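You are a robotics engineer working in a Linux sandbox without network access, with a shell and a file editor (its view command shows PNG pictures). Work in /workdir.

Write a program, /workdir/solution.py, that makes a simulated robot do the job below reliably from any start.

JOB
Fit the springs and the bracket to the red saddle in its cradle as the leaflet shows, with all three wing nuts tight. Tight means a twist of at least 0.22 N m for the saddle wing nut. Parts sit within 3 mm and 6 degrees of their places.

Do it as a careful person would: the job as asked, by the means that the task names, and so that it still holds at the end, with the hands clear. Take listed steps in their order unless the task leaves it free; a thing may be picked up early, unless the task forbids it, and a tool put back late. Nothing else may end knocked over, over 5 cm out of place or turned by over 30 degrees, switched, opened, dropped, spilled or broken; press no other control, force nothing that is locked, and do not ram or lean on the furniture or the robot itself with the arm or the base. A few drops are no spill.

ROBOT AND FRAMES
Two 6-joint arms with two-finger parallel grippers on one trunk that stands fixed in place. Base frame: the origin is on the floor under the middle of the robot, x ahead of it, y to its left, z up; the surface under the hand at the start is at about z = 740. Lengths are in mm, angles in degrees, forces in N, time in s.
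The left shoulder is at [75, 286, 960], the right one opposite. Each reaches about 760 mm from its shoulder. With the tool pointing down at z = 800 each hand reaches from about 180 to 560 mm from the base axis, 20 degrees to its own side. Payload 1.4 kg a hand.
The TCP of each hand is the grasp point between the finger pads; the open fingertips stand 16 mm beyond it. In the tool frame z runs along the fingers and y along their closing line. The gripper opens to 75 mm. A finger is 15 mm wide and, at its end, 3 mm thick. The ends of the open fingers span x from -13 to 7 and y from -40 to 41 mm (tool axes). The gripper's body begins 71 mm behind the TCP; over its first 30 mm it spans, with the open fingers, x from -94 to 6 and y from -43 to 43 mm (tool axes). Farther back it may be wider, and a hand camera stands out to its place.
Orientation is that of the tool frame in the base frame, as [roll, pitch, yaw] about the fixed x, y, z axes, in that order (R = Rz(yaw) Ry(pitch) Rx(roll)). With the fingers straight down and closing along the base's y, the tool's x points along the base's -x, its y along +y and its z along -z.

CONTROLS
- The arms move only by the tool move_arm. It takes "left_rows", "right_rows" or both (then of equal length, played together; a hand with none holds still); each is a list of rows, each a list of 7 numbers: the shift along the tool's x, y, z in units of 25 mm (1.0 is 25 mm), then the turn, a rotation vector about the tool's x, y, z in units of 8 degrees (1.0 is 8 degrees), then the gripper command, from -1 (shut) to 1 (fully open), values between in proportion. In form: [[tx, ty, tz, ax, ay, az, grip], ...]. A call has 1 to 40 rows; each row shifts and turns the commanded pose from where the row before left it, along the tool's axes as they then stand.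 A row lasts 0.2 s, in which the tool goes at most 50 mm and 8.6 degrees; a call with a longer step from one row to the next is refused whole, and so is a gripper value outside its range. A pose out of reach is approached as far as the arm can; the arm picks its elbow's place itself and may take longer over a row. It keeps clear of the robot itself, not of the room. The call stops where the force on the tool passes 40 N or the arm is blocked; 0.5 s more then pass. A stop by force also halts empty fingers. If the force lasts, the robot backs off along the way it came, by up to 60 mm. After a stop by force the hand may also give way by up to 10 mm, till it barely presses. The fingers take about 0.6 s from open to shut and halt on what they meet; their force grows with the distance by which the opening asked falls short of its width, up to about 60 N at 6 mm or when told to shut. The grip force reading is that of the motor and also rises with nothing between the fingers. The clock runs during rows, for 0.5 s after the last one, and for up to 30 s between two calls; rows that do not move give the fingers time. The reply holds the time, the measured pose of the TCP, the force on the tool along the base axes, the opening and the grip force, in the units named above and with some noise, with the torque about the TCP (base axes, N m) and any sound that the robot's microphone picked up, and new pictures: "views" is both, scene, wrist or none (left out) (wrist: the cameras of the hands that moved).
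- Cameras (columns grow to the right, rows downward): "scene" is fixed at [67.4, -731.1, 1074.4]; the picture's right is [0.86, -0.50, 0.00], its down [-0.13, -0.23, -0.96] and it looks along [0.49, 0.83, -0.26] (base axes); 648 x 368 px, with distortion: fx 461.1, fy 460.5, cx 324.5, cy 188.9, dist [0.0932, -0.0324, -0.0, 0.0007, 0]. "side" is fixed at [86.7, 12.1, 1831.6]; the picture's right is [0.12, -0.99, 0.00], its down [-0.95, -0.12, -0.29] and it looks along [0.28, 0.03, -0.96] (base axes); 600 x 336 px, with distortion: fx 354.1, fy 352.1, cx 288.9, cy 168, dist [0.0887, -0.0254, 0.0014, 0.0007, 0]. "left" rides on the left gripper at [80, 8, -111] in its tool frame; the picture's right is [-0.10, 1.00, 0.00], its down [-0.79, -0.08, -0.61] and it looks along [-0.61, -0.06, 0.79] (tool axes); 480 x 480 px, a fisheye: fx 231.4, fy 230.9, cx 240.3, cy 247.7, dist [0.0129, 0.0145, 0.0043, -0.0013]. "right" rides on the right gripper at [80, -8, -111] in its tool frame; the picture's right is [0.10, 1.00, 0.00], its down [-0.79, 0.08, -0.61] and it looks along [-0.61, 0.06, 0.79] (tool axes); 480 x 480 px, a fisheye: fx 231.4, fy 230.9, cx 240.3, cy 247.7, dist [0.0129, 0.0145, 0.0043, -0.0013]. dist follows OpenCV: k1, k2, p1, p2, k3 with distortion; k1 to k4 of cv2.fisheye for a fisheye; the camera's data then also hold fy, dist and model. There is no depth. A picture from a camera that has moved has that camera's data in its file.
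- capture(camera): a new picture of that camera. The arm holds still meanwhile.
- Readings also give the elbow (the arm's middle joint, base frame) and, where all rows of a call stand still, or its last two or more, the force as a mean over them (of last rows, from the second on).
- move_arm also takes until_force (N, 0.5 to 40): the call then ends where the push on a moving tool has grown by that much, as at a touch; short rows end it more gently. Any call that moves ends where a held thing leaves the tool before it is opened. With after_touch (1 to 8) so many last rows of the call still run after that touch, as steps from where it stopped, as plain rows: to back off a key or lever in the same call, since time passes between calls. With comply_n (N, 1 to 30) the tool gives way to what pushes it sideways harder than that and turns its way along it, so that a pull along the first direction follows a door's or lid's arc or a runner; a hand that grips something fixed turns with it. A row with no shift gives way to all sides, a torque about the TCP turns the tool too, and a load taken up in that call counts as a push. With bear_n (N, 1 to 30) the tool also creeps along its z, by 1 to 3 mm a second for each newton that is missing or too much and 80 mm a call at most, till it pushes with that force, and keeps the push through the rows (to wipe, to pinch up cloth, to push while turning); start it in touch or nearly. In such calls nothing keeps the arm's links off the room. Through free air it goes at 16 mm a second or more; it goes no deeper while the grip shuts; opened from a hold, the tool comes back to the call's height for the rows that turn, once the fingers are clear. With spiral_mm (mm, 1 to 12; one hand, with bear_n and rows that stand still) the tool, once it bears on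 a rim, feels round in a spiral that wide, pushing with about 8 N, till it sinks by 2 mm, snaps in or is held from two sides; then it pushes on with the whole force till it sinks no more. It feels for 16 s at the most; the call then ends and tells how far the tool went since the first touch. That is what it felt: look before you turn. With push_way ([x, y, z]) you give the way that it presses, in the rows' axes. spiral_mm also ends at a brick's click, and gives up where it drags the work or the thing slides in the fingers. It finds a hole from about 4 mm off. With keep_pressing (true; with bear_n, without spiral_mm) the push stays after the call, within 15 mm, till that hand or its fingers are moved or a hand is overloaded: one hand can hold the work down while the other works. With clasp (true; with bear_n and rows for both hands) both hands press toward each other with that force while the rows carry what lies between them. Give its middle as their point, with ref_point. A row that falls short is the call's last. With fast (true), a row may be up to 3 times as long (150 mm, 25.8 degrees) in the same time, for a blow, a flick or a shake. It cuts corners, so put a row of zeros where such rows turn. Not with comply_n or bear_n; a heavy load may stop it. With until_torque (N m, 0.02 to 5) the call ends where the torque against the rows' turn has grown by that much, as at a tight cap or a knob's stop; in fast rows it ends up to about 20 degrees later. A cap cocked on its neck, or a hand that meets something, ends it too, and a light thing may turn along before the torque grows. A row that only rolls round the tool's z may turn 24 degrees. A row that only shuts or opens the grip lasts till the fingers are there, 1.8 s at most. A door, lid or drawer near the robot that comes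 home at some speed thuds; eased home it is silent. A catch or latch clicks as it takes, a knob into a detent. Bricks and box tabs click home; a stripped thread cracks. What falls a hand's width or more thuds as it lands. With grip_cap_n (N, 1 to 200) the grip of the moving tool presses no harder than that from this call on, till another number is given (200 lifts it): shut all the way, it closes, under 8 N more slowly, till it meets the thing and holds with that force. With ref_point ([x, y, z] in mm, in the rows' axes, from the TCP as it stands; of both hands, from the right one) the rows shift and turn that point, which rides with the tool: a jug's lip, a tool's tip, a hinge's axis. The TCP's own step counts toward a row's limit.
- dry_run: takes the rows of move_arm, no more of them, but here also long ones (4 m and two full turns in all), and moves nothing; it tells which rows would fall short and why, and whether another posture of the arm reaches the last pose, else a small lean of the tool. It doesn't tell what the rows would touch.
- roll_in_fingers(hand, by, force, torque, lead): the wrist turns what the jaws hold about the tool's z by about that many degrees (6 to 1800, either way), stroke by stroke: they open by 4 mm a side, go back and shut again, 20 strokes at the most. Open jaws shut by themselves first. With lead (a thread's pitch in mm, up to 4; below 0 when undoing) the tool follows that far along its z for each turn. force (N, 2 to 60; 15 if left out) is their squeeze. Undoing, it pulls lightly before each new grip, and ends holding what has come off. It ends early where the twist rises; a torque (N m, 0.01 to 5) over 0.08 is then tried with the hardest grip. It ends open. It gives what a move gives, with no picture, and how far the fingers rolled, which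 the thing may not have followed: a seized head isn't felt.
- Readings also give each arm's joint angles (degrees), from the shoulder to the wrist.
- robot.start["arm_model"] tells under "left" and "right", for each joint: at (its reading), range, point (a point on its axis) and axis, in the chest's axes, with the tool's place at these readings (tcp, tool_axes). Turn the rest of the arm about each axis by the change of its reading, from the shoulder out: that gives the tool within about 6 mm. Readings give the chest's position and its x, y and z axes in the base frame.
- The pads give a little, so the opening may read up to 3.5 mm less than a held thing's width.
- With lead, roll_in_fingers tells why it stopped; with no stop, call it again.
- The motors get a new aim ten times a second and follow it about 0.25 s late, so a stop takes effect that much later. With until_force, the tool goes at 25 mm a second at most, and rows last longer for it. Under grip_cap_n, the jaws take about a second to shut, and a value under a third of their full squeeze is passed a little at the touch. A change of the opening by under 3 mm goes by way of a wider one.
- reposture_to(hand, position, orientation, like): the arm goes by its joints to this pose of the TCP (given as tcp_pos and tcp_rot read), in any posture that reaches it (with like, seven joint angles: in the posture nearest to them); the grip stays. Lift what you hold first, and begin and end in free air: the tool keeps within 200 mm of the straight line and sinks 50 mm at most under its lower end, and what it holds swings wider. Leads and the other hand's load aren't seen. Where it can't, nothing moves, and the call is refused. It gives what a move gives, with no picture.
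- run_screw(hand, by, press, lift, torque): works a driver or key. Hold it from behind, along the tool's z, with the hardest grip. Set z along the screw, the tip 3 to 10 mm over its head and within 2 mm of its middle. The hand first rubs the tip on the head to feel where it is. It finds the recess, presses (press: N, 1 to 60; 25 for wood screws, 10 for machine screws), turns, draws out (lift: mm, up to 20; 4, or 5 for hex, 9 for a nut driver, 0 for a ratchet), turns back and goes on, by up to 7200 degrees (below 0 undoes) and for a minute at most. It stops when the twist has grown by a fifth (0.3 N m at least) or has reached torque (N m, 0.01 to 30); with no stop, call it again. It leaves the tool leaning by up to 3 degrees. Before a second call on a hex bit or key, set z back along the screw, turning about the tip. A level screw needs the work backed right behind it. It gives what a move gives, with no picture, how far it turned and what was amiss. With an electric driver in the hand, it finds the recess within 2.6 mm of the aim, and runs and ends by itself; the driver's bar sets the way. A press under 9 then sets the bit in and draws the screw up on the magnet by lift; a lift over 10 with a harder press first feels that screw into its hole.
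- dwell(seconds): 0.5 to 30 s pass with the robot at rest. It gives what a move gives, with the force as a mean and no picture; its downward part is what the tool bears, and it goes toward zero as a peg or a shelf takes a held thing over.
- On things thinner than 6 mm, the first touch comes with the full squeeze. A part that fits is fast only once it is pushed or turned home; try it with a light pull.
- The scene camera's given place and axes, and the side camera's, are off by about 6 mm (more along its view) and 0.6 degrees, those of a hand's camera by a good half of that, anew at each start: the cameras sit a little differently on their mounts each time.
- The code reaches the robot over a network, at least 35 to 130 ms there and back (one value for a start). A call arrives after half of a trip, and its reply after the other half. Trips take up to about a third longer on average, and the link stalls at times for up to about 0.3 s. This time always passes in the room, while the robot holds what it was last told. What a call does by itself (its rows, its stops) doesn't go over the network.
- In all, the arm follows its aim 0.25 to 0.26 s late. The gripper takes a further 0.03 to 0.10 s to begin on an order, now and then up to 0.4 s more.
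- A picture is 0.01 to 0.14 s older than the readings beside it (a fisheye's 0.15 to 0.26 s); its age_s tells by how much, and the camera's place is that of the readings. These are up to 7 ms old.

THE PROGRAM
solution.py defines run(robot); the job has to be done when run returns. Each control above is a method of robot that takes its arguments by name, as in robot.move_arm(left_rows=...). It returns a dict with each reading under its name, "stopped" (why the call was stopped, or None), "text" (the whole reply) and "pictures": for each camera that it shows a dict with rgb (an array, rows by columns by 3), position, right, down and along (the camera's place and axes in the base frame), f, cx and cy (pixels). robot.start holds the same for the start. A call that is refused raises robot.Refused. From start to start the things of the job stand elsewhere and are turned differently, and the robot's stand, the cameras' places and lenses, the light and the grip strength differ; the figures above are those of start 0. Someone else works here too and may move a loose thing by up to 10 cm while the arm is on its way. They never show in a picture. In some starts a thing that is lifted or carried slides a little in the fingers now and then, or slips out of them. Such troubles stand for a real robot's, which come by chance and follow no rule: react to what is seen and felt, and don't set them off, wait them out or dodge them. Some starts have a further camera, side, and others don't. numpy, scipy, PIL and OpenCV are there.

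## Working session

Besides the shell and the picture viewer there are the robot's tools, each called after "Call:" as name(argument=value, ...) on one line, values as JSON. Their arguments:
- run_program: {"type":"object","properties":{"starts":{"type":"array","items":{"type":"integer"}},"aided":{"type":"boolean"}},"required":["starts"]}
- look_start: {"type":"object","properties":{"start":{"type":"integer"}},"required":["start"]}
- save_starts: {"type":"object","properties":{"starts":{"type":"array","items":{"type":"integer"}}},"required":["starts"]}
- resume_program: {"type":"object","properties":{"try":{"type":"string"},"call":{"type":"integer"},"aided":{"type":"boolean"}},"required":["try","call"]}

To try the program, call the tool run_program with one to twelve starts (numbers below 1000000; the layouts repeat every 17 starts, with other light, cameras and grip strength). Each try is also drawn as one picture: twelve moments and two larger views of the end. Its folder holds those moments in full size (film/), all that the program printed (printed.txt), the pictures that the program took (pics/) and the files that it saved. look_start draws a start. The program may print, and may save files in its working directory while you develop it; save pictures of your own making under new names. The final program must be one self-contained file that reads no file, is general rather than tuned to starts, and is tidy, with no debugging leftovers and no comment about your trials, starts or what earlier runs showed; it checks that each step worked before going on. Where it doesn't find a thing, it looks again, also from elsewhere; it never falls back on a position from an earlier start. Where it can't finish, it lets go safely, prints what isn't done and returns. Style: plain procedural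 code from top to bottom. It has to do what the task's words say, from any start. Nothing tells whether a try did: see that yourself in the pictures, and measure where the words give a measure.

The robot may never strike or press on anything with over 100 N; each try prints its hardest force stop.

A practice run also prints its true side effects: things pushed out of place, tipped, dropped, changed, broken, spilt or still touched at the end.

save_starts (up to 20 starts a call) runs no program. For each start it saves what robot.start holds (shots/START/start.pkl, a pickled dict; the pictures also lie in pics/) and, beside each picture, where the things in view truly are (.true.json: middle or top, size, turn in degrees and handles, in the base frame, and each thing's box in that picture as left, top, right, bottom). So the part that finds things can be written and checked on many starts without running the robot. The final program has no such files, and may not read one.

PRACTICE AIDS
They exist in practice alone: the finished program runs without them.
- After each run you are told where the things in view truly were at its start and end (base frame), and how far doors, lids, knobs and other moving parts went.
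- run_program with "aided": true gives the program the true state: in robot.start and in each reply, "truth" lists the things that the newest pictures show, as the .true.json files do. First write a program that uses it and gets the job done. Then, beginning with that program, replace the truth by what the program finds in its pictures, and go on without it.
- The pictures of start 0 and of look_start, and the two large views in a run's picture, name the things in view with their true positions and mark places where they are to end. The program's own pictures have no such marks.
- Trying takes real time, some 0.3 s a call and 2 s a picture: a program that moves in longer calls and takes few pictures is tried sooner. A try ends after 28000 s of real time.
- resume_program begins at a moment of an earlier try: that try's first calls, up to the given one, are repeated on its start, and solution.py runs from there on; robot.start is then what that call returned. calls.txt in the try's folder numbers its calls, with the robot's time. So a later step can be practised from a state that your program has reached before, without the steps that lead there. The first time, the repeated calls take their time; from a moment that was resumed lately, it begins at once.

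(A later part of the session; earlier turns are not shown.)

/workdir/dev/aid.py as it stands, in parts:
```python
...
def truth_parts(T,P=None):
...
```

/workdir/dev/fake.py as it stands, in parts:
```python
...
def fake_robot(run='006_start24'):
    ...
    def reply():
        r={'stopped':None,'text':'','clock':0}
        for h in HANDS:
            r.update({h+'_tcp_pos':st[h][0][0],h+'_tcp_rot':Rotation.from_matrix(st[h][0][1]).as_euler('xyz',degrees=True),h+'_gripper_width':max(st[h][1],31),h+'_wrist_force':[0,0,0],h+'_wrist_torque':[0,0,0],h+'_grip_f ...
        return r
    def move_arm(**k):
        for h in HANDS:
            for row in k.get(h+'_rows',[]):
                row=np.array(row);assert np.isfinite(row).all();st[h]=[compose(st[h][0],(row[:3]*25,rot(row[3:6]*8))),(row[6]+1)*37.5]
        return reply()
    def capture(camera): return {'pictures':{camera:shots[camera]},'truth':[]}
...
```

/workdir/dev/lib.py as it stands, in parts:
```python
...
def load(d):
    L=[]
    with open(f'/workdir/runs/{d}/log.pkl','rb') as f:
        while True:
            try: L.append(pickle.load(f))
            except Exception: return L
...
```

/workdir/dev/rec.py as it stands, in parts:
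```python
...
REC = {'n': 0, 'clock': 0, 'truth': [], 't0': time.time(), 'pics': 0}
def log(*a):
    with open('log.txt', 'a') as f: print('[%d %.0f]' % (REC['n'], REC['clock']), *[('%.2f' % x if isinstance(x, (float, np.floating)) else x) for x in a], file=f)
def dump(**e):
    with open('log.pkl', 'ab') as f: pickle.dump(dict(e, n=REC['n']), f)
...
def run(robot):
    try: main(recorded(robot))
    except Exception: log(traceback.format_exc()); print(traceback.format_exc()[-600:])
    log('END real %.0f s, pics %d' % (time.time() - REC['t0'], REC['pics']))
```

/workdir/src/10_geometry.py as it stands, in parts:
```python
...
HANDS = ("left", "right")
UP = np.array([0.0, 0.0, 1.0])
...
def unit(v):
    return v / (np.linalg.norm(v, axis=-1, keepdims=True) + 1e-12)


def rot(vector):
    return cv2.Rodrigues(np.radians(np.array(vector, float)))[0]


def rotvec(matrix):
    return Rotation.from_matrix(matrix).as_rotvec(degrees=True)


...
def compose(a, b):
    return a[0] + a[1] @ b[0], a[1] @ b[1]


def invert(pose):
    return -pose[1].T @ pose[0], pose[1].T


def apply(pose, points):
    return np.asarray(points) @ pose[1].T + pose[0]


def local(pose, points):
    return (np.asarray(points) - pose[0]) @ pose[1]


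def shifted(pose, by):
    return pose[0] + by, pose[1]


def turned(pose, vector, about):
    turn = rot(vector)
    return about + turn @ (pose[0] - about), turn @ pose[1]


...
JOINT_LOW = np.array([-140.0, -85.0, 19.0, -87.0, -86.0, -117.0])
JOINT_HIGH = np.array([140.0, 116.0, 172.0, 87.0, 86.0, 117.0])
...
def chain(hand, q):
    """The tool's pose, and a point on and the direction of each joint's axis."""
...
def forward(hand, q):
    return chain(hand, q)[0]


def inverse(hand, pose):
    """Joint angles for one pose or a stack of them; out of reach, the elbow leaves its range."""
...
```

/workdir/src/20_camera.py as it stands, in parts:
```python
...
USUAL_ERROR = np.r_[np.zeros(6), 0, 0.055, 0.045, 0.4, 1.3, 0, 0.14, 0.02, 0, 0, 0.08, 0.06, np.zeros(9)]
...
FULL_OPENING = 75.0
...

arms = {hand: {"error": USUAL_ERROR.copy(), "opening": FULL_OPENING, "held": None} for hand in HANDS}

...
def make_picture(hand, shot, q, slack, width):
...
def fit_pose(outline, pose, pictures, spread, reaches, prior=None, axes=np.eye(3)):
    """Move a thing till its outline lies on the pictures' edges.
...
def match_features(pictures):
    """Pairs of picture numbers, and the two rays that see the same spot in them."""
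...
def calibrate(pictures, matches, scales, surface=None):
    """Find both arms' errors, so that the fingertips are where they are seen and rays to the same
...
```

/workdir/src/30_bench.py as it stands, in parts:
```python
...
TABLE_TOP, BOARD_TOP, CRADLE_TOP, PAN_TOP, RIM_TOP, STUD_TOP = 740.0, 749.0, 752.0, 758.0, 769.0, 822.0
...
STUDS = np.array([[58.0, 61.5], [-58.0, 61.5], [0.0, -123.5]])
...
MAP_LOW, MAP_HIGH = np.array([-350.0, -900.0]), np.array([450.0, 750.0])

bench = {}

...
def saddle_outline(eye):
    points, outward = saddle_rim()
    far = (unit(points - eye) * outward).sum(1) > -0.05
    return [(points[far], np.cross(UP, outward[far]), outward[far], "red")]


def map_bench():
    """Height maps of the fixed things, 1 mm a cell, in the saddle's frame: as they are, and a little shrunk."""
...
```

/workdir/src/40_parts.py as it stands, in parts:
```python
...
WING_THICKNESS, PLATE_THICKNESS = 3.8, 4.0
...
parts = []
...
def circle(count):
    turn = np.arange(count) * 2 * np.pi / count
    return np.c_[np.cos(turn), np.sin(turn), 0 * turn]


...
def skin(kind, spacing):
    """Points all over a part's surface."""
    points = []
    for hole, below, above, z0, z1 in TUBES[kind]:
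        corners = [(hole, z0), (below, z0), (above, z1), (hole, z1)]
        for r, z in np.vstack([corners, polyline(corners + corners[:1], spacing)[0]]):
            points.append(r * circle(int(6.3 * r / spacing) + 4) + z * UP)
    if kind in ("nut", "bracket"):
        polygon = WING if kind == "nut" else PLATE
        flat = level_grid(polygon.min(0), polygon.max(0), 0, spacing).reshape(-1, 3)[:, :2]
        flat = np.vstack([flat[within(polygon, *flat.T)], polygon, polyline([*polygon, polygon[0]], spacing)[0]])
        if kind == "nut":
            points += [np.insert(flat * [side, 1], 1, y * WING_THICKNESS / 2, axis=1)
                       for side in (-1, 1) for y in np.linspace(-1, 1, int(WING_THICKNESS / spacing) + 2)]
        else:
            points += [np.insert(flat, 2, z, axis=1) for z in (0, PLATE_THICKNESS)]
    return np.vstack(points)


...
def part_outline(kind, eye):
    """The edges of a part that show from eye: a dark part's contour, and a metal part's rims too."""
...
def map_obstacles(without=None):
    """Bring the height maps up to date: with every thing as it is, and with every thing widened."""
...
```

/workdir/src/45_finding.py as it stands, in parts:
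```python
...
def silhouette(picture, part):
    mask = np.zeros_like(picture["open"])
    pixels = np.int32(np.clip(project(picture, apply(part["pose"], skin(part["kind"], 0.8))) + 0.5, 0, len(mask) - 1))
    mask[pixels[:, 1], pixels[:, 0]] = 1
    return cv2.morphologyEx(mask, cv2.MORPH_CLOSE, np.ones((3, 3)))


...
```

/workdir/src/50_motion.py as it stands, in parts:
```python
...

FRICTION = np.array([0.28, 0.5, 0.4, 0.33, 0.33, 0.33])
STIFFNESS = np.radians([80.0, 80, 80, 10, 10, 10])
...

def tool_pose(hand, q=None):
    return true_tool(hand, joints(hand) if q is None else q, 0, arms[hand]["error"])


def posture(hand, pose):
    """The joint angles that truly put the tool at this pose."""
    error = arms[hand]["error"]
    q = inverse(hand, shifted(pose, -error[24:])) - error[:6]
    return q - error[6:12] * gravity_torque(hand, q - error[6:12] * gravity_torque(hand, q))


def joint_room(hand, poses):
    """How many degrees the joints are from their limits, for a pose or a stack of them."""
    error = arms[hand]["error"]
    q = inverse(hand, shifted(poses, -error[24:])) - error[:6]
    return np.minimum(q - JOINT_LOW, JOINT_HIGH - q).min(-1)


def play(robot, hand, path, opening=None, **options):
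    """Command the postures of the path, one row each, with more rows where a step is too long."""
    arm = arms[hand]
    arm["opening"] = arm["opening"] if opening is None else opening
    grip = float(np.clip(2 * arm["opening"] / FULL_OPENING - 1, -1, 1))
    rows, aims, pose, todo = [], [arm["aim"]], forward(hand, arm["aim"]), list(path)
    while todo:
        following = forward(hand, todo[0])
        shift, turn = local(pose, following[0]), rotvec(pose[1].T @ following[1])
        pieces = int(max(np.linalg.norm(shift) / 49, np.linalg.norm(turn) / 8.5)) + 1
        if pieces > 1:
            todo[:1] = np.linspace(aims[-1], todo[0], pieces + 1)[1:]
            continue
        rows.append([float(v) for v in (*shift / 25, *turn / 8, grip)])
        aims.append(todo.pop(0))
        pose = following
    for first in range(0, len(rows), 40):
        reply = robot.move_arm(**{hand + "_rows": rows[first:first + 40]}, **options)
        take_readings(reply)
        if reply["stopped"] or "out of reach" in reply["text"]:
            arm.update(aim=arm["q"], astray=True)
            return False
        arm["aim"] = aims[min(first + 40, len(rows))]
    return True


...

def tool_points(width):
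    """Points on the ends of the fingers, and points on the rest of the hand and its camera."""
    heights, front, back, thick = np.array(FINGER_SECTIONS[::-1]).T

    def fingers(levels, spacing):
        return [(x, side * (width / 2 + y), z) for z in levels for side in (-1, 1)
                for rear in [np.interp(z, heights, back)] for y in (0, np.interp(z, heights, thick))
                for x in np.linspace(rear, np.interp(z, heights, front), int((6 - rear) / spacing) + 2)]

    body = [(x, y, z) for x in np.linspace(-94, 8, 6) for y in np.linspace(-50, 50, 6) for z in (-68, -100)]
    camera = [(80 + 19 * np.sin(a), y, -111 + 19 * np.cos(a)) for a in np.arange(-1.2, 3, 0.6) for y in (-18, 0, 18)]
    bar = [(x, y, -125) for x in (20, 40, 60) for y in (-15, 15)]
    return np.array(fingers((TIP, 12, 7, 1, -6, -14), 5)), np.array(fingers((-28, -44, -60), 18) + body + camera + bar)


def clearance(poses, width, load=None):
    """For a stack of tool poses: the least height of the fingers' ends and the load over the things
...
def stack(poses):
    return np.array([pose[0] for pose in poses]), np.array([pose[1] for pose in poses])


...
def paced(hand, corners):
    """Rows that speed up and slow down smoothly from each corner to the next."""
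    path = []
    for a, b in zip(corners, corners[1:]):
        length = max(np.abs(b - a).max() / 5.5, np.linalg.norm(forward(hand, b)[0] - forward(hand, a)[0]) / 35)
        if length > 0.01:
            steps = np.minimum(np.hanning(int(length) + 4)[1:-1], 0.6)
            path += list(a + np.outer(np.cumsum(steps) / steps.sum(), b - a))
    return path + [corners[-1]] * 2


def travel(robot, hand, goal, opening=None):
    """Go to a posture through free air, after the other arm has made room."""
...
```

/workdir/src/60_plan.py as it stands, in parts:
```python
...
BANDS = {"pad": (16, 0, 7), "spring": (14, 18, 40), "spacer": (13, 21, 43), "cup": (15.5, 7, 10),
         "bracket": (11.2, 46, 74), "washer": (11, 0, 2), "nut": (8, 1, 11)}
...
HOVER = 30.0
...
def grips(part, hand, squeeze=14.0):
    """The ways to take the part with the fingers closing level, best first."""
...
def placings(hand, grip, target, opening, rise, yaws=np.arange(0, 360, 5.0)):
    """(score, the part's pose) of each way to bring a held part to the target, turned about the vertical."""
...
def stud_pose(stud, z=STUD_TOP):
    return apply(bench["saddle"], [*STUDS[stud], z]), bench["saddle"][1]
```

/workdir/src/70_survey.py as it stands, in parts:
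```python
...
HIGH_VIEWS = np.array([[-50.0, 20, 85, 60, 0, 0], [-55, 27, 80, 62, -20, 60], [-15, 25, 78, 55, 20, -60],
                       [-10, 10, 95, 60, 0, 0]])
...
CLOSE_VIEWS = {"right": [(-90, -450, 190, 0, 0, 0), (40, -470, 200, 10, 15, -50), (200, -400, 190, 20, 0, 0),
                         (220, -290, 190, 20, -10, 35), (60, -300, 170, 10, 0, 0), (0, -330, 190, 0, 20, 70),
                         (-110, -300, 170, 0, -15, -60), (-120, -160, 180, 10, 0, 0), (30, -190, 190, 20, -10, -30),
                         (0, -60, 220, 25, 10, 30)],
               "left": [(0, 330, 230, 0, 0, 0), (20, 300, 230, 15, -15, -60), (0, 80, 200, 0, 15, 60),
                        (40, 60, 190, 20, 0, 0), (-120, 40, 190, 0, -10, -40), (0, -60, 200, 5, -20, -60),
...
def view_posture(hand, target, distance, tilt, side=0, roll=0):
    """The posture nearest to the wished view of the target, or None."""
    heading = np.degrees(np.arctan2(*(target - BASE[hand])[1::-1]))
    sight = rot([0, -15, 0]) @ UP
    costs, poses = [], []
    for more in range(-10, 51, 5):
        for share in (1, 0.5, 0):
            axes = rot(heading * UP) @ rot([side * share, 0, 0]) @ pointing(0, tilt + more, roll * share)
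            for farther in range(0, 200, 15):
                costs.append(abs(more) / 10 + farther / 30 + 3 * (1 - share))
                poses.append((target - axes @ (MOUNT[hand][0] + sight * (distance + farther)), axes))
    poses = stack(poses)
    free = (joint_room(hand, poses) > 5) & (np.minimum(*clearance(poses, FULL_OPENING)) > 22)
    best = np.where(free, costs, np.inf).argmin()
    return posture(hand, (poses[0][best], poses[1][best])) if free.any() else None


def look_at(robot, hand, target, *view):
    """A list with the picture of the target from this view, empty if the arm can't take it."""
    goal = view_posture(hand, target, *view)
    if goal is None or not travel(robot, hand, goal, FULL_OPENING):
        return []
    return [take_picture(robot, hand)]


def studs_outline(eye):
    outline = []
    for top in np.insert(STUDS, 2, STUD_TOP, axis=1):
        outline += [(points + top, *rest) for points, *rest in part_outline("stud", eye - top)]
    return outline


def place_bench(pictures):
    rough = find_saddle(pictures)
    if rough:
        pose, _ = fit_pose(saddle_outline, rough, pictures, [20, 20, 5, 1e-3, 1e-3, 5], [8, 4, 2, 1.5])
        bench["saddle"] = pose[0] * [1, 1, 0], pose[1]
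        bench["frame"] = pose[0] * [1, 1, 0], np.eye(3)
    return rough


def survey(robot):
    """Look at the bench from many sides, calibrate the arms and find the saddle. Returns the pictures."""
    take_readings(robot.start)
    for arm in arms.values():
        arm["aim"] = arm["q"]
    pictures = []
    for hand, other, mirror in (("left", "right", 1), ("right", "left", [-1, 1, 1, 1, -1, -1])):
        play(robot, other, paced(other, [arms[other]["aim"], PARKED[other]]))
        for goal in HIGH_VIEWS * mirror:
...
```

View /workdir/tmp/a.png

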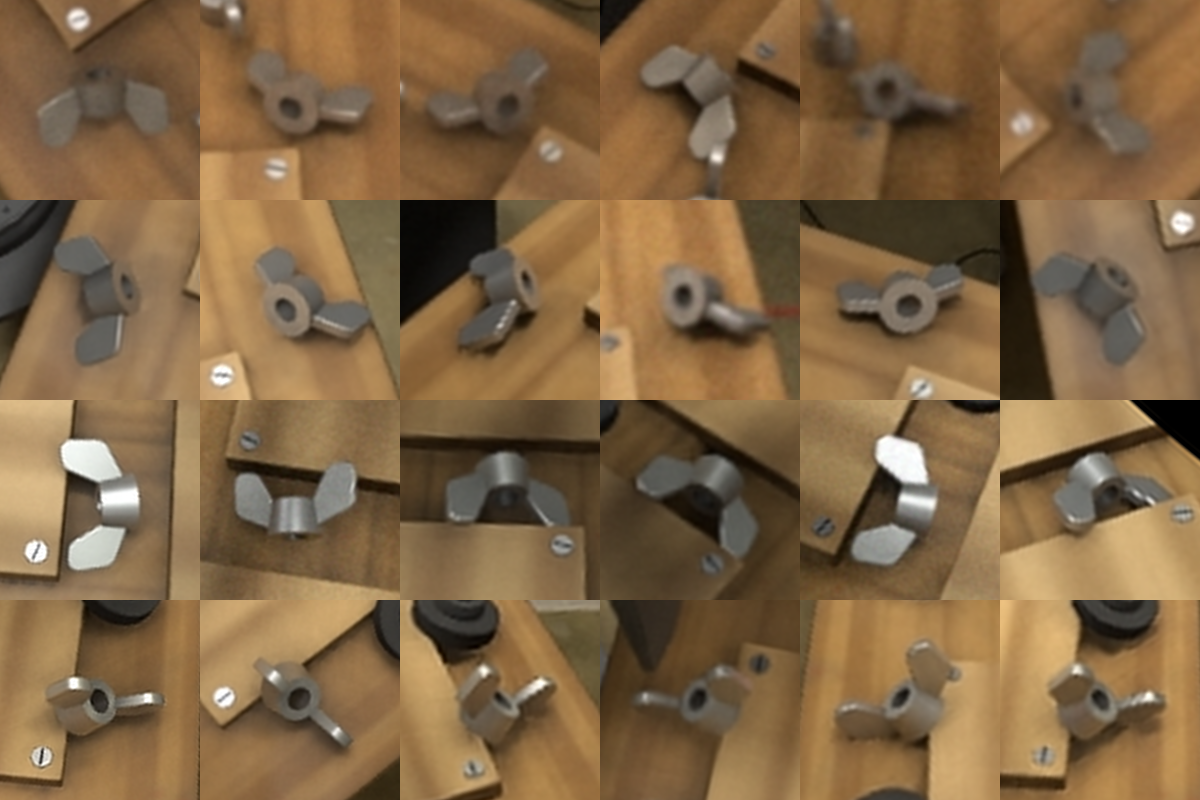

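```bash
cd /workdir; cp -r src tmp/src_v1; python - <<'E'
import re
s=open('src/50_motion.py').read()
a=s.index('FRICTION = ');b=s.index('def tool_pose')
s=s[:a]+'''FRICTION = np.array([0.3, 0.55, 0.38, 0.33, 0.33, 0.33])
STIFFNESS = np.radians([80.0, 80, 80, 10, 10, 10])
PARKED = {"left": np.array([35.0, -10, 95, 75, 0, 0]), "right": np.array([-35.0, -10, 95, 75, 0, 0])}
STRETCHED_ELBOW = 45.0


def take_readings(reply):
    for hand in HANDS:
        axes = Rotation.from_euler("xyz", reply[hand + "_tcp_rot"], degrees=True).as_matrix()
        arms[hand].update(q=inverse(hand, (np.array(reply[hand + "_tcp_pos"]), axes)),
                          angles=list(reply[hand + "_joint angles"]), width=reply[hand + "_gripper_width"],
                          force=np.array(reply[hand + "_wrist_force"]), torque=np.array(reply[hand + "_wrist_torque"]))


def joints(hand):
    arm = arms[hand]
    return arm["q"] - arm["error"][12:18] * arm["slack"]


'''+s[b:]
a=s.index('def play');b=s.index('def tool_points')
s=s[:a]+'''def reset_aim(robot, hand):
    """Command the pose where the arm stands, so that its aim is known again."""
    arm = arms[hand]
    arm["aim"] = np.clip(arm["q"], JOINT_LOW, JOINT_HIGH)
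    position, axes = forward(hand, arm["aim"])
    try:
        take_readings(robot.reposture_to(hand=hand, position=position.tolist(), like=arm["angles"],
                                         orientation=Rotation.from_matrix(axes).as_euler("xyz", degrees=True).tolist()))
    except robot.Refused:
        arm["aim"] = arm["q"]


def track_slack(arm, start, aims):
    """Follow each motor through its backlash, on its way from start to where it is read now."""
    motors = [start]
    for aim in aims:
        motors.append(np.clip(motors[-1], aim - FRICTION / 2, aim + FRICTION / 2))
    steps = np.diff(motors, axis=0)
    shares = np.abs(steps) + 1e-6
    for step in steps + (arm["q"] - motors[-1]) * shares / shares.sum(0):
        arm["slack"] = np.clip(arm["slack"] + step / np.maximum(arm["error"][12:18], 0.02), -1, 1)


def play(robot, hand, path, opening=None, **options):
    """Command the postures of the path, one row each, with more rows where a step is too long."""
    arm = arms[hand]
    arm["opening"] = arm["opening"] if opening is None else opening
    grip = float(np.clip(2 * arm["opening"] / FULL_OPENING - 1, -1, 1))
    rows, aims, pose, todo = [], [arm["aim"]], forward(hand, arm["aim"]), list(path)
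    while todo:
        following = forward(hand, todo[0])
        shift, turn = local(pose, following[0]), rotvec(pose[1].T @ following[1])
        pieces = int(max(np.linalg.norm(shift) / 49, np.linalg.norm(turn) / 8.5)) + 1
        if pieces > 1:
            todo[:1] = np.linspace(aims[-1], todo[0], pieces + 1)[1:]
            continue
        rows.append([float(v) for v in (*shift / 25, *turn / 8, grip)])
        aims.append(todo.pop(0))
        pose = following
    for first in range(0, len(rows), 40):
        start = arm["q"]
        reply = robot.move_arm(**{hand + "_rows": rows[first:first + 40]}, **options)
        take_readings(reply)
        if reply["stopped"] or "out of reach" in reply["text"]:
            reset_aim(robot, hand)
            return False
        track_slack(arm, start, aims[first + 1:first + 41])
        arm["aim"] = aims[min(first + 40, len(rows))]
    return True


def set_fingers(robot, hand, opening, **options):
    play(robot, hand, [arms[hand]["aim"]] * 2, opening, **options)
    return arms[hand]["width"]


def jacobian(hand, q):
    """How far the TCP goes for one radian of each joint."""
    (tcp, _), points, axes = chain(hand, q)
    return np.cross(axes, tcp - points)


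def leaning(hand, q, force):
    """How far the joints' aims have to lead for the tool to push with this force."""
    return jacobian(hand, q) @ force / 1000 / STIFFNESS


def follow(robot, hand, poses, push=np.zeros(3), opening=None, **options):
    """Take the tool through the poses, one row each, with each joint's aim leading by its friction.
    push is the force for the tool to exert, throughout or at each pose."""
    trailing, path = joints(hand), []
    for pose, force in zip(poses, np.broadcast_to(push, (len(poses), 3))):
        q = posture(hand, pose)
        trailing = np.clip(trailing, q - 0.3, q + 0.3)
        path.append(q + FRICTION * np.tanh((q - trailing) / 0.12) + leaning(hand, q, force))
    return play(robot, hand, np.clip(path, JOINT_LOW - 2, JOINT_HIGH + 2), opening, **options)


def line(start, goal, speed):
    """Poses along a straight line, slowing down toward its end."""
    shift, turn = goal[0] - start[0], rotvec(goal[1] @ start[1].T)
    count = int(max(np.linalg.norm(shift), 2 * np.linalg.norm(turn)) / (0.13 * speed)) + 2
    return [(start[0] + t * shift, rot(t * turn) @ start[1]) for t in np.sin(np.linspace(0, np.pi / 2, count + 1)[1:])]


def glide(robot, hand, goal, speed=50.0, **options):
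    return follow(robot, hand, line(tool_pose(hand), goal, speed), **options)


def settle(robot, hand, goal, within=1.0):
    """Glide to the pose, then take out what is left of the level error with the three big joints."""
    arm = arms[hand]
    glide(robot, hand, goal, 40)
    for _ in range(3):
        miss = goal[0] - tool_pose(hand)[0]
        log('    settle', miss, arm['q'][2])
        if np.linalg.norm(miss[:2]) < within:
            break
        slopes = np.radians(jacobian(hand, arm["q"])[:3]) * [1, 1, 0.3]
        step = np.r_[np.linalg.solve(slopes @ slopes.T + 0.3 * np.eye(3), slopes @ (miss * [1, 1, 0.3])), 0, 0, 0]
        way, lead = np.sign(step) * (np.abs(step) > 0.06), arm["aim"] - arm["q"]
        play(robot, hand, [arm["q"] + np.where(way, 0.8 * step + way * np.maximum(way * lead, 0.8 * FRICTION), lead / 2)])


def relax(robot, hand, push=np.zeros(3), opening=None):
    """Stay in place, and push with no more than this force."""
    return play(robot, hand, [arms[hand]["q"] + leaning(hand, arms[hand]["q"], push)], opening)


def take_picture(robot, hand):
    arm = arms[hand]
    if arm["q"][2] < STRETCHED_ELBOW:
        take_readings(robot.dwell(seconds=1))
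    shot = robot.capture(camera=hand)["pictures"][hand]
    return make_picture(hand, shot, arm["q"], arm["slack"], arm["width"])


'''+s[b:]
s=s.replace('''        if length > 0.01:
''','''        length *= np.interp(min(a[2], b[2]), [JOINT_LOW[2], STRETCHED_ELBOW], [2.5, 1])
        if length > 0.01:
''')
open('src/50_motion.py','w').write(s)
s=open('src/20_camera.py').read()
s=s.replace('arms = {hand: {"error": USUAL_ERROR.copy(), "opening"','arms = {hand: {"error": USUAL_ERROR.copy(), "slack": 0, "opening"')
open('src/20_camera.py','w').write(s)
s=open('src/70_survey.py').read()
s=s.replace('''    free = (joint_room(hand, poses) > 5) & (np.minimum(*clearance(poses, FULL_OPENING)) > 22)
''','''    free = (joint_room(hand, poses) > 5) & (np.minimum(*clearance(poses, FULL_OPENING)) > 22)
    free &= inverse(hand, shifted(poses, -arms[hand]["error"][24:]))[:, 2] > STRETCHED_ELBOW - 5
''')
a=s.index('def studs_outline');b=s.index('def place_bench')
s=s[:a]+'''def studs_outline(eye, studs=range(3)):
    """The edges of the studs' ends, as far as no part hides them."""
    outline = []
    for stud in studs:
        top = np.r_[STUDS[stud], STUD_TOP]
        points, tangents, outward, channel = part_outline("stud", eye - top)[0]
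        bare = points[:, 2] + STUD_TOP > bench["stacks"][stud]
        outline.append((points[bare] + top, tangents[bare], outward[bare], channel))
    return outline


'''+s[b:]
a=s.index('def survey')
s=s[:a]+'''def close_views(robot):
    return [picture for hand, views in CLOSE_VIEWS.items() for x, y, *view in views
            for picture in look_at(robot, hand, apply(bench["frame"], [x, y, TABLE_TOP]), *view)]


def survey(robot):
    """Look at the bench from many sides, calibrate the arms and find the saddle. Returns the pictures."""
    pictures = []
    for hand, other, mirror in (("left", "right", 1), ("right", "left", [-1, 1, 1, 1, -1, -1])):
        play(robot, other, paced(other, [arms[other]["aim"], PARKED[other]]))
        for goal in HIGH_VIEWS * mirror:
            play(robot, hand, paced(hand, [arms[hand]["aim"], goal]))
            pictures.append(take_picture(robot, hand))
    map_bench()
    if not place_bench(calibrate(pictures, match_features(pictures), (10, 5, 2, 1))):
        return None
    map_obstacles()
    y = np.arange(MAP_LOW[1], MAP_HIGH[1])
    bench["near"] = bench["wide"] = np.maximum(bench["wide"], np.where((y < -430) | (y > 170), 815, 793))
    pictures += close_views(robot)
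    matches = match_features(pictures)
    place_bench(calibrate(pictures, matches, (10, 5, 2, 1)))
    pictures = calibrate(pictures, matches, (3, 1.5, 0.7, 0.4, 0.4), height_at)
    if not place_bench(pictures):
        return None
    near = [p for p in pictures if np.linalg.norm(p["camera"][0] - bench["frame"][0] - STUD_TOP * UP) < 330]
    bench["saddle"], _ = fit_pose(studs_outline, bench["saddle"], near, [3, 3, 1e-3, 1e-3, 1e-3, 1], [4, 3, 2, 1.5])
    map_obstacles()
    return pictures


'''
open('src/70_survey.py','w').write(s)
s=open('src/30_bench.py').read()
s=s.replace('bench = {}','bench = {"stacks": [PAN_TOP] * 3}')
open('src/30_bench.py','w').write(s)
s=open('src/40_parts.py').read()
s=s.replace('''                       for side in (-1, 1) for y in np.linspace(-1, 1, int(WING_THICKNESS / spacing) + 2)]
''','''                       for side in (-1, 1) for y in np.linspace(-1, 1, int(WING_THICKNESS / spacing) + 2)]
            points.append(below * circle(24) + z1 * UP)
''')
open('src/40_parts.py','w').write(s)
E
cat > src/80_handle.py <<'E'
# ---------------------------------------------------------------- taking a part

def hidden_by(picture, part):
    """The picture without what this part covers."""
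    return dict(picture, open=picture["open"] & ~cv2.dilate(silhouette(picture, part), np.ones((3, 3))))


def held_pose(hand):
    return compose(tool_pose(hand), arms[hand]["held"]["grip"])


def holding(hand, pose):
    """The tool's pose when the held part is at this one."""
    return compose(pose, invert(arms[hand]["held"]["grip"]))


def see_held(hand, picture):
    """Measure how the part sits in the fingers. Returns the share of its outline that shows."""
    held = arms[hand]["held"]
    closing = picture["tool"][1][:, 1]
    axes = np.c_[unit(np.cross(closing, UP)), closing, UP]
    pose, support = fit_pose(partial(part_outline, held["kind"]), compose(picture["tool"], held["grip"]), [picture],
                             [3, 1, 0.5, 1, 2, 2], [6, 4, 2, 1.5], axes=axes)
    grip = compose(invert(picture["tool"]), pose)
    log('  held', held['kind'], 'w', arms[hand]['width'], 'sup', support, grip[0] - held['grip'][0], rotvec(grip[1] @ held['grip'][1].T))
    held["grip"] = grip
    return support


def take(robot, part, grip):
    hand, tool = grip["hand"], grip["tool"]
    if not travel(robot, hand, posture(hand, shifted(tool, (HOVER + 8) * UP)), grip["opening"]):
        return False
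    for height in (14, 7):
        picture = take_picture(robot, hand)
        pose, support = fit_pose(partial(part_outline, part["kind"]), part["pose"], [picture],
                                 [3, 3, 1e-3, 1e-3, 1e-3, 1e-3], [6, 4, 2, 1.5])
        log('take', part['kind'], pose[0] - part['pose'][0], support)
        tool, part["pose"] = shifted(tool, pose[0] - part["pose"][0]), pose
        settle(robot, hand, shifted(tool, height * UP), height / 5)
    glide(robot, hand, shifted(tool, -3 * grip["touch"] * UP), 20)
    if grip["touch"]:
        play(robot, hand, [arms[hand]["aim"] + leaning(hand, arms[hand]["q"], -2 * UP)])
    rise = (tool_pose(hand)[0][2] - tool[0][2]) * grip["touch"]
    log('  down', local(tool, tool_pose(hand)[0]), 'rise', rise, arms[hand]['force'])
    relax(robot, hand, -1.5 * grip["touch"] * UP)
    width = set_fingers(robot, hand, 0)
    log('  shut', width, grip['width'], local(tool, tool_pose(hand)[0]), arms[hand]['force'])
    hold = compose(invert(tool_pose(hand)), shifted(part["pose"], rise * UP))
    arms[hand]["held"] = {"kind": part["kind"], "grip": (hold[0] * [1, 0, 1], hold[1])}
    glide(robot, hand, shifted(tool, HOVER * UP))
    see_held(hand, take_picture(robot, hand))
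    return arms[hand]["width"] > grip["width"] - 5


def see_saddle(hand, picture, studs):
    """Find the saddle anew, as this hand sees it from here, and most exactly at these studs."""
    held = arms[hand]["held"]
    if held:
        picture = hidden_by(picture, {"kind": held["kind"], "pose": compose(picture["tool"], held["grip"])})
    lift = -STUD_TOP * UP

    def outline(rim, studs, eye):
        return [(points + lift, *rest) for points, *rest in saddle_outline(eye - lift)[:rim] + studs_outline(eye - lift, studs)]

    before = bench["saddle"]
    pose = bench["saddle"][0] * [1, 1, 0] - lift, bench["saddle"][1]
    pose, support = fit_pose(partial(outline, 1, range(3)), pose, [picture], [3, 3, 2, 1e-3, 1e-3, 1], [6, 4, 2, 1.5])
    log('  saddle', pose[0] + lift - before[0], rotvec(pose[1])[2], support)
    before = pose
    pose, support = fit_pose(partial(outline, 0, studs), pose, [picture], [0.7, 0.7, 0.7, 1e-3, 1e-3, 0.1], [3, 2, 1.5])
    log('  stud', pose[0] - before[0], support)
    bench["saddle"] = shifted(pose, lift)
    return support


E
cat > dev/e5.py <<'E'
rng=np.random.default_rng(int(time.time()*1e6)%2**31)
def direct(kind,studs):
    best=None
    for part in parts:
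        if part['kind']!=kind or part['tilt']>3: continue
        map_obstacles(part)
        for hand in HANDS:
            seen=set()
            for g in grips(part,hand):
                if g['tilt'] in seen or abs(g['tilt'])>30 or (kind=='nut' and g['width']>20): continue
                seen.add(g['tilt']);hold=compose(invert(g['tool']),part['pose'])
                for st in studs:
                    for s,w in placings(hand,hold,stud_pose(st,800),g['opening'],45)[::3]:
                        top=(stud_pose(st)[0],w[1]);t=compose(top,invert(hold))
                        T=stack([turned(t,a*t[1][:,1],top[0]) for a in (-24,0,24)])
                        room=min(joint_room(hand,shifted(T,20*UP)).min(),25)
                        sc=g['score']+s-.1*abs(g['tilt'])+.3*room
                        if room>3 and clearance(T,40)[1].min()>5 and (best is None or sc>best[0]): best=(sc,part,g,st,w)
    return best
def state(tag,hand,top,A,**k):
    p=held_pose(hand);a=arms[hand];rel=(p[0]-top[0])@A
    log(tag,rel,'tilt',rotvec(p[1]@top[1].T)@A,'F',a['force']@A,'Tz',a['torque'][2],'w',a['width'],*k.values())
    dump(kind='state',tag=tag,rel=rel,force=a['force']@A,torque=a['torque'],q=a['q'],aim=a['aim'],hand=hand,part=a['held']['kind'],**k)
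    return rel
def main(robot):
    take_readings(robot.start)
    for h in HANDS: reset_aim(robot,h)
    P=survey(robot);log('cal',bench['frame'][0],bench['saddle'][0],rotvec(bench['saddle'][1]),len(P))
    dump(kind='cal',error={h:arms[h]['error'] for h in HANDS},frame=bench['frame'],saddle=bench['saddle'])
    T=[]
    for t in REC['truth'][::-1]:
        if sum(k['name']==t['name'] for k in T)<4: T.append(t)
    parts[:]=truth_parts(T,P);map_obstacles();del P
    for kind in ('pad','cup','washer','nut'):
        b=direct(kind,[0,1,2])
        if not b: log('no plan',kind);continue
        _,part,g,st,target=b;hand=g['hand'];map_obstacles();log('PLAN',kind,hand,st,g['tilt'],g['touch'],part['pose'][0],part['truth']['centre'])
        ok=take(robot,part,g)
        parts[:]=[p for p in parts if p is not part];map_obstacles()
        if not ok: arms[hand]['held']=None;set_fingers(robot,hand,50);continue
        top=(stud_pose(st)[0],target[1]);y=unit(holding(hand,top)[1][:,1]*[1,1,0]);x=np.cross(UP,y)
        def at(s,z,tilt,o=0): return holding(hand,(top[0]+s*d+z*UP+o*y,rot(tilt*np.cross(UP,d))@top[1]))
        travel(robot,hand,posture(hand,holding(hand,shifted(top,28*UP))));log('q',arms[hand]['q'])
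        for trial in range(8 if kind!='nut' else 6):
            sg=1 if trial%2 else -1;d=sg*x;A=np.c_[d,y,UP]
            th=rng.choice([12,17,22]) if kind!='nut' else 0;press=rng.choice([1.5,3.5]);side=rng.choice([1.5,3.5]);o=rng.choice([0,0,-1,1,-2,2])
            glide(robot,hand,shifted(at(0,16,th),-x*max(BANDS[kind][0]+7-16*np.tan(np.radians(32+g['tilt']+sg*th)),0)),60)
            pic=take_picture(robot,hand);see_held(hand,pic);see_saddle(hand,pic,[st]);top=(stud_pose(st)[0],top[1])
            log('TRIAL',kind,'sg',sg,'th',th,'press',press,'side',side,'o',o)
            dump(kind='trial',part=kind,sg=sg,th=th,press=press,side=side,o=o,held=dict(arms[hand]['held']),top=top)
            if kind=='nut':
                s=rng.choice([0,0,-2,2]);settle(robot,hand,at(s,5,0,o));state('hover',hand,top,A)
                glide(robot,hand,at(s,-6,0,o),15);r=state('land',hand,top,A)
                def spin(a,b,z,f): follow(robot,hand,[holding(hand,(top[0]+A@r+z*UP,rot(t*UP)@top[1])) for t in np.linspace(a,b,int(abs(a-b)/7)+3)],f*UP)
                n=0
                while n<120 and joint_room(hand,holding(hand,(top[0],rot(-(n+5)*UP)@top[1])))>4: n+=5
                spin(0,-n,-1,-3);state('turn',hand,top,A,by=n)
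                spin(-n,-n,4,0);state('pull',hand,top,A)
                spin(-n,-n,0,0);spin(-n,0,0,0);state('back',hand,top,A)
                for k in range(4):
                    spin(4*k,4*k+4,6,0)
                    if state('off',hand,top,A)[2]>r[2]+4: break
                else: break
                continue
            settle(robot,hand,at(4,5,th,o));state('hover',hand,top,A)
            glide(robot,hand,at(4,-6,th,o),15);z=state('land',hand,top,A)[2]
            t=np.linspace(0,1,9)
            follow(robot,hand,[at(4-6*k,z-2,th,o) for k in t],[-press*UP-side*k*d for k in t]);state('slid',hand,top,A)
            t=np.linspace(0,1,7)[1:]
            follow(robot,hand,[at(-2+2*k,z-2-6*k,th*(1-k),o*(1-k)) for k in t],[(-press*UP-side*d)*(1-k*k) for k in t]);r=state('level',hand,top,A)
            log('RESULT',r[2]-z)
            glide(robot,hand,at(0,12,0),30)
        glide(robot,hand,at(30,20,0));glide(robot,hand,holding(hand,(apply(bench['saddle'],[0,{'pad':0,'cup':110,'washer':-50,'nut':50}[kind],845]),top[1])))
        glide(robot,hand,shifted(tool_pose(hand),-75*UP))
        set_fingers(robot,hand,arms[hand]['width']+10);arms[hand]['held']=None
        t=tool_pose(hand);glide(robot,hand,shifted(t,(870-t[0][2])*UP));take_picture(robot,hand)
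E
dev/mk.sh dev/aid.py dev/e5.py; python - <<'E'
import pickle;s=pickle.load(open('/workdir/shots/0/start.pkl','rb'));print(s.keys())
E
sed -i "s/h+'_grip_force':0/h+'_grip_force':0,h+'_joint angles':[0]*7/" dev/fake.py
cat > dev/t_fake.py <<'E'
import sys;sys.path.insert(0,'/workdir/dev')
exec(open('/workdir/dev/lib.py').read())
for f in ['rec.py','fake.py']+sys.argv[1:]: exec(compile(open('/workdir/dev/'+f).read(),f,'exec'))
os.chdir('/workdir/tmp');[os.path.exists(f) and os.remove(f) for f in ('log.txt','log.pkl')]
survey=fake_survey;dump=lambda **k:0
run(fake_robot())
E
python dev/t_fake.py aid.py e5.py; tail -5 tmp/log.txt; grep PLAN tmp/log.txt
```

```text
dict_keys(['stopped', 'text', 'clock', 'left_tcp_pos', 'left_tcp_rot', 'left_wrist_force', 'left_wrist_torque', 'left_gripper_width', 'left_grip_force', 'left_joint angles', 'left_elbow', 'right_tcp_pos', 'right_tcp_rot', 'right_wrist_force', 'right_wrist_torque', 'right_gripper_width', 'right_grip_force', 'right_joint angles', 'right_elbow', 'chest position', 'chest axes', 'pictures', 'arm_model'])
[376 0] turn [  2.31   4.05 -13.87] tilt [   0.32    0.16 -120.42] F [0. 0. 0.] Tz 0 w 31 120
[377 0] pull [-0.6   0.28 -1.69] tilt [   0.05   -0.74 -119.64] F [0. 0. 0.] Tz 0 w 31
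[379 0] back [-0.9   2.43 -8.63] tilt [ 0.4  -0.35  0.41] F [0. 0. 0.] Tz 0 w 31
[380 0] off [ 1.88  4.23 -2.28] tilt [0.01 0.25 4.25] F [0. 0. 0.] Tz 0 w 31
[386 0] END real 14 s, pics 46
[2 0] PLAN pad left 1 0.00 True [426.47  12.09 749.  ] [429.0, 12.0, 755.0]
[92 0] PLAN cup left 1 0.00 True [274.27 123.58 740.  ] [277.0, 123.0, 745.0]
[196 0] PLAN washer left 1 0.00 True [321.15 -82.25 749.  ] [323.0, -82.0, 750.0]
[296 0] PLAN nut left 1 0.00 True [273.86 -58.26 749.  ] [274.0, -58.0, 760.0]
```

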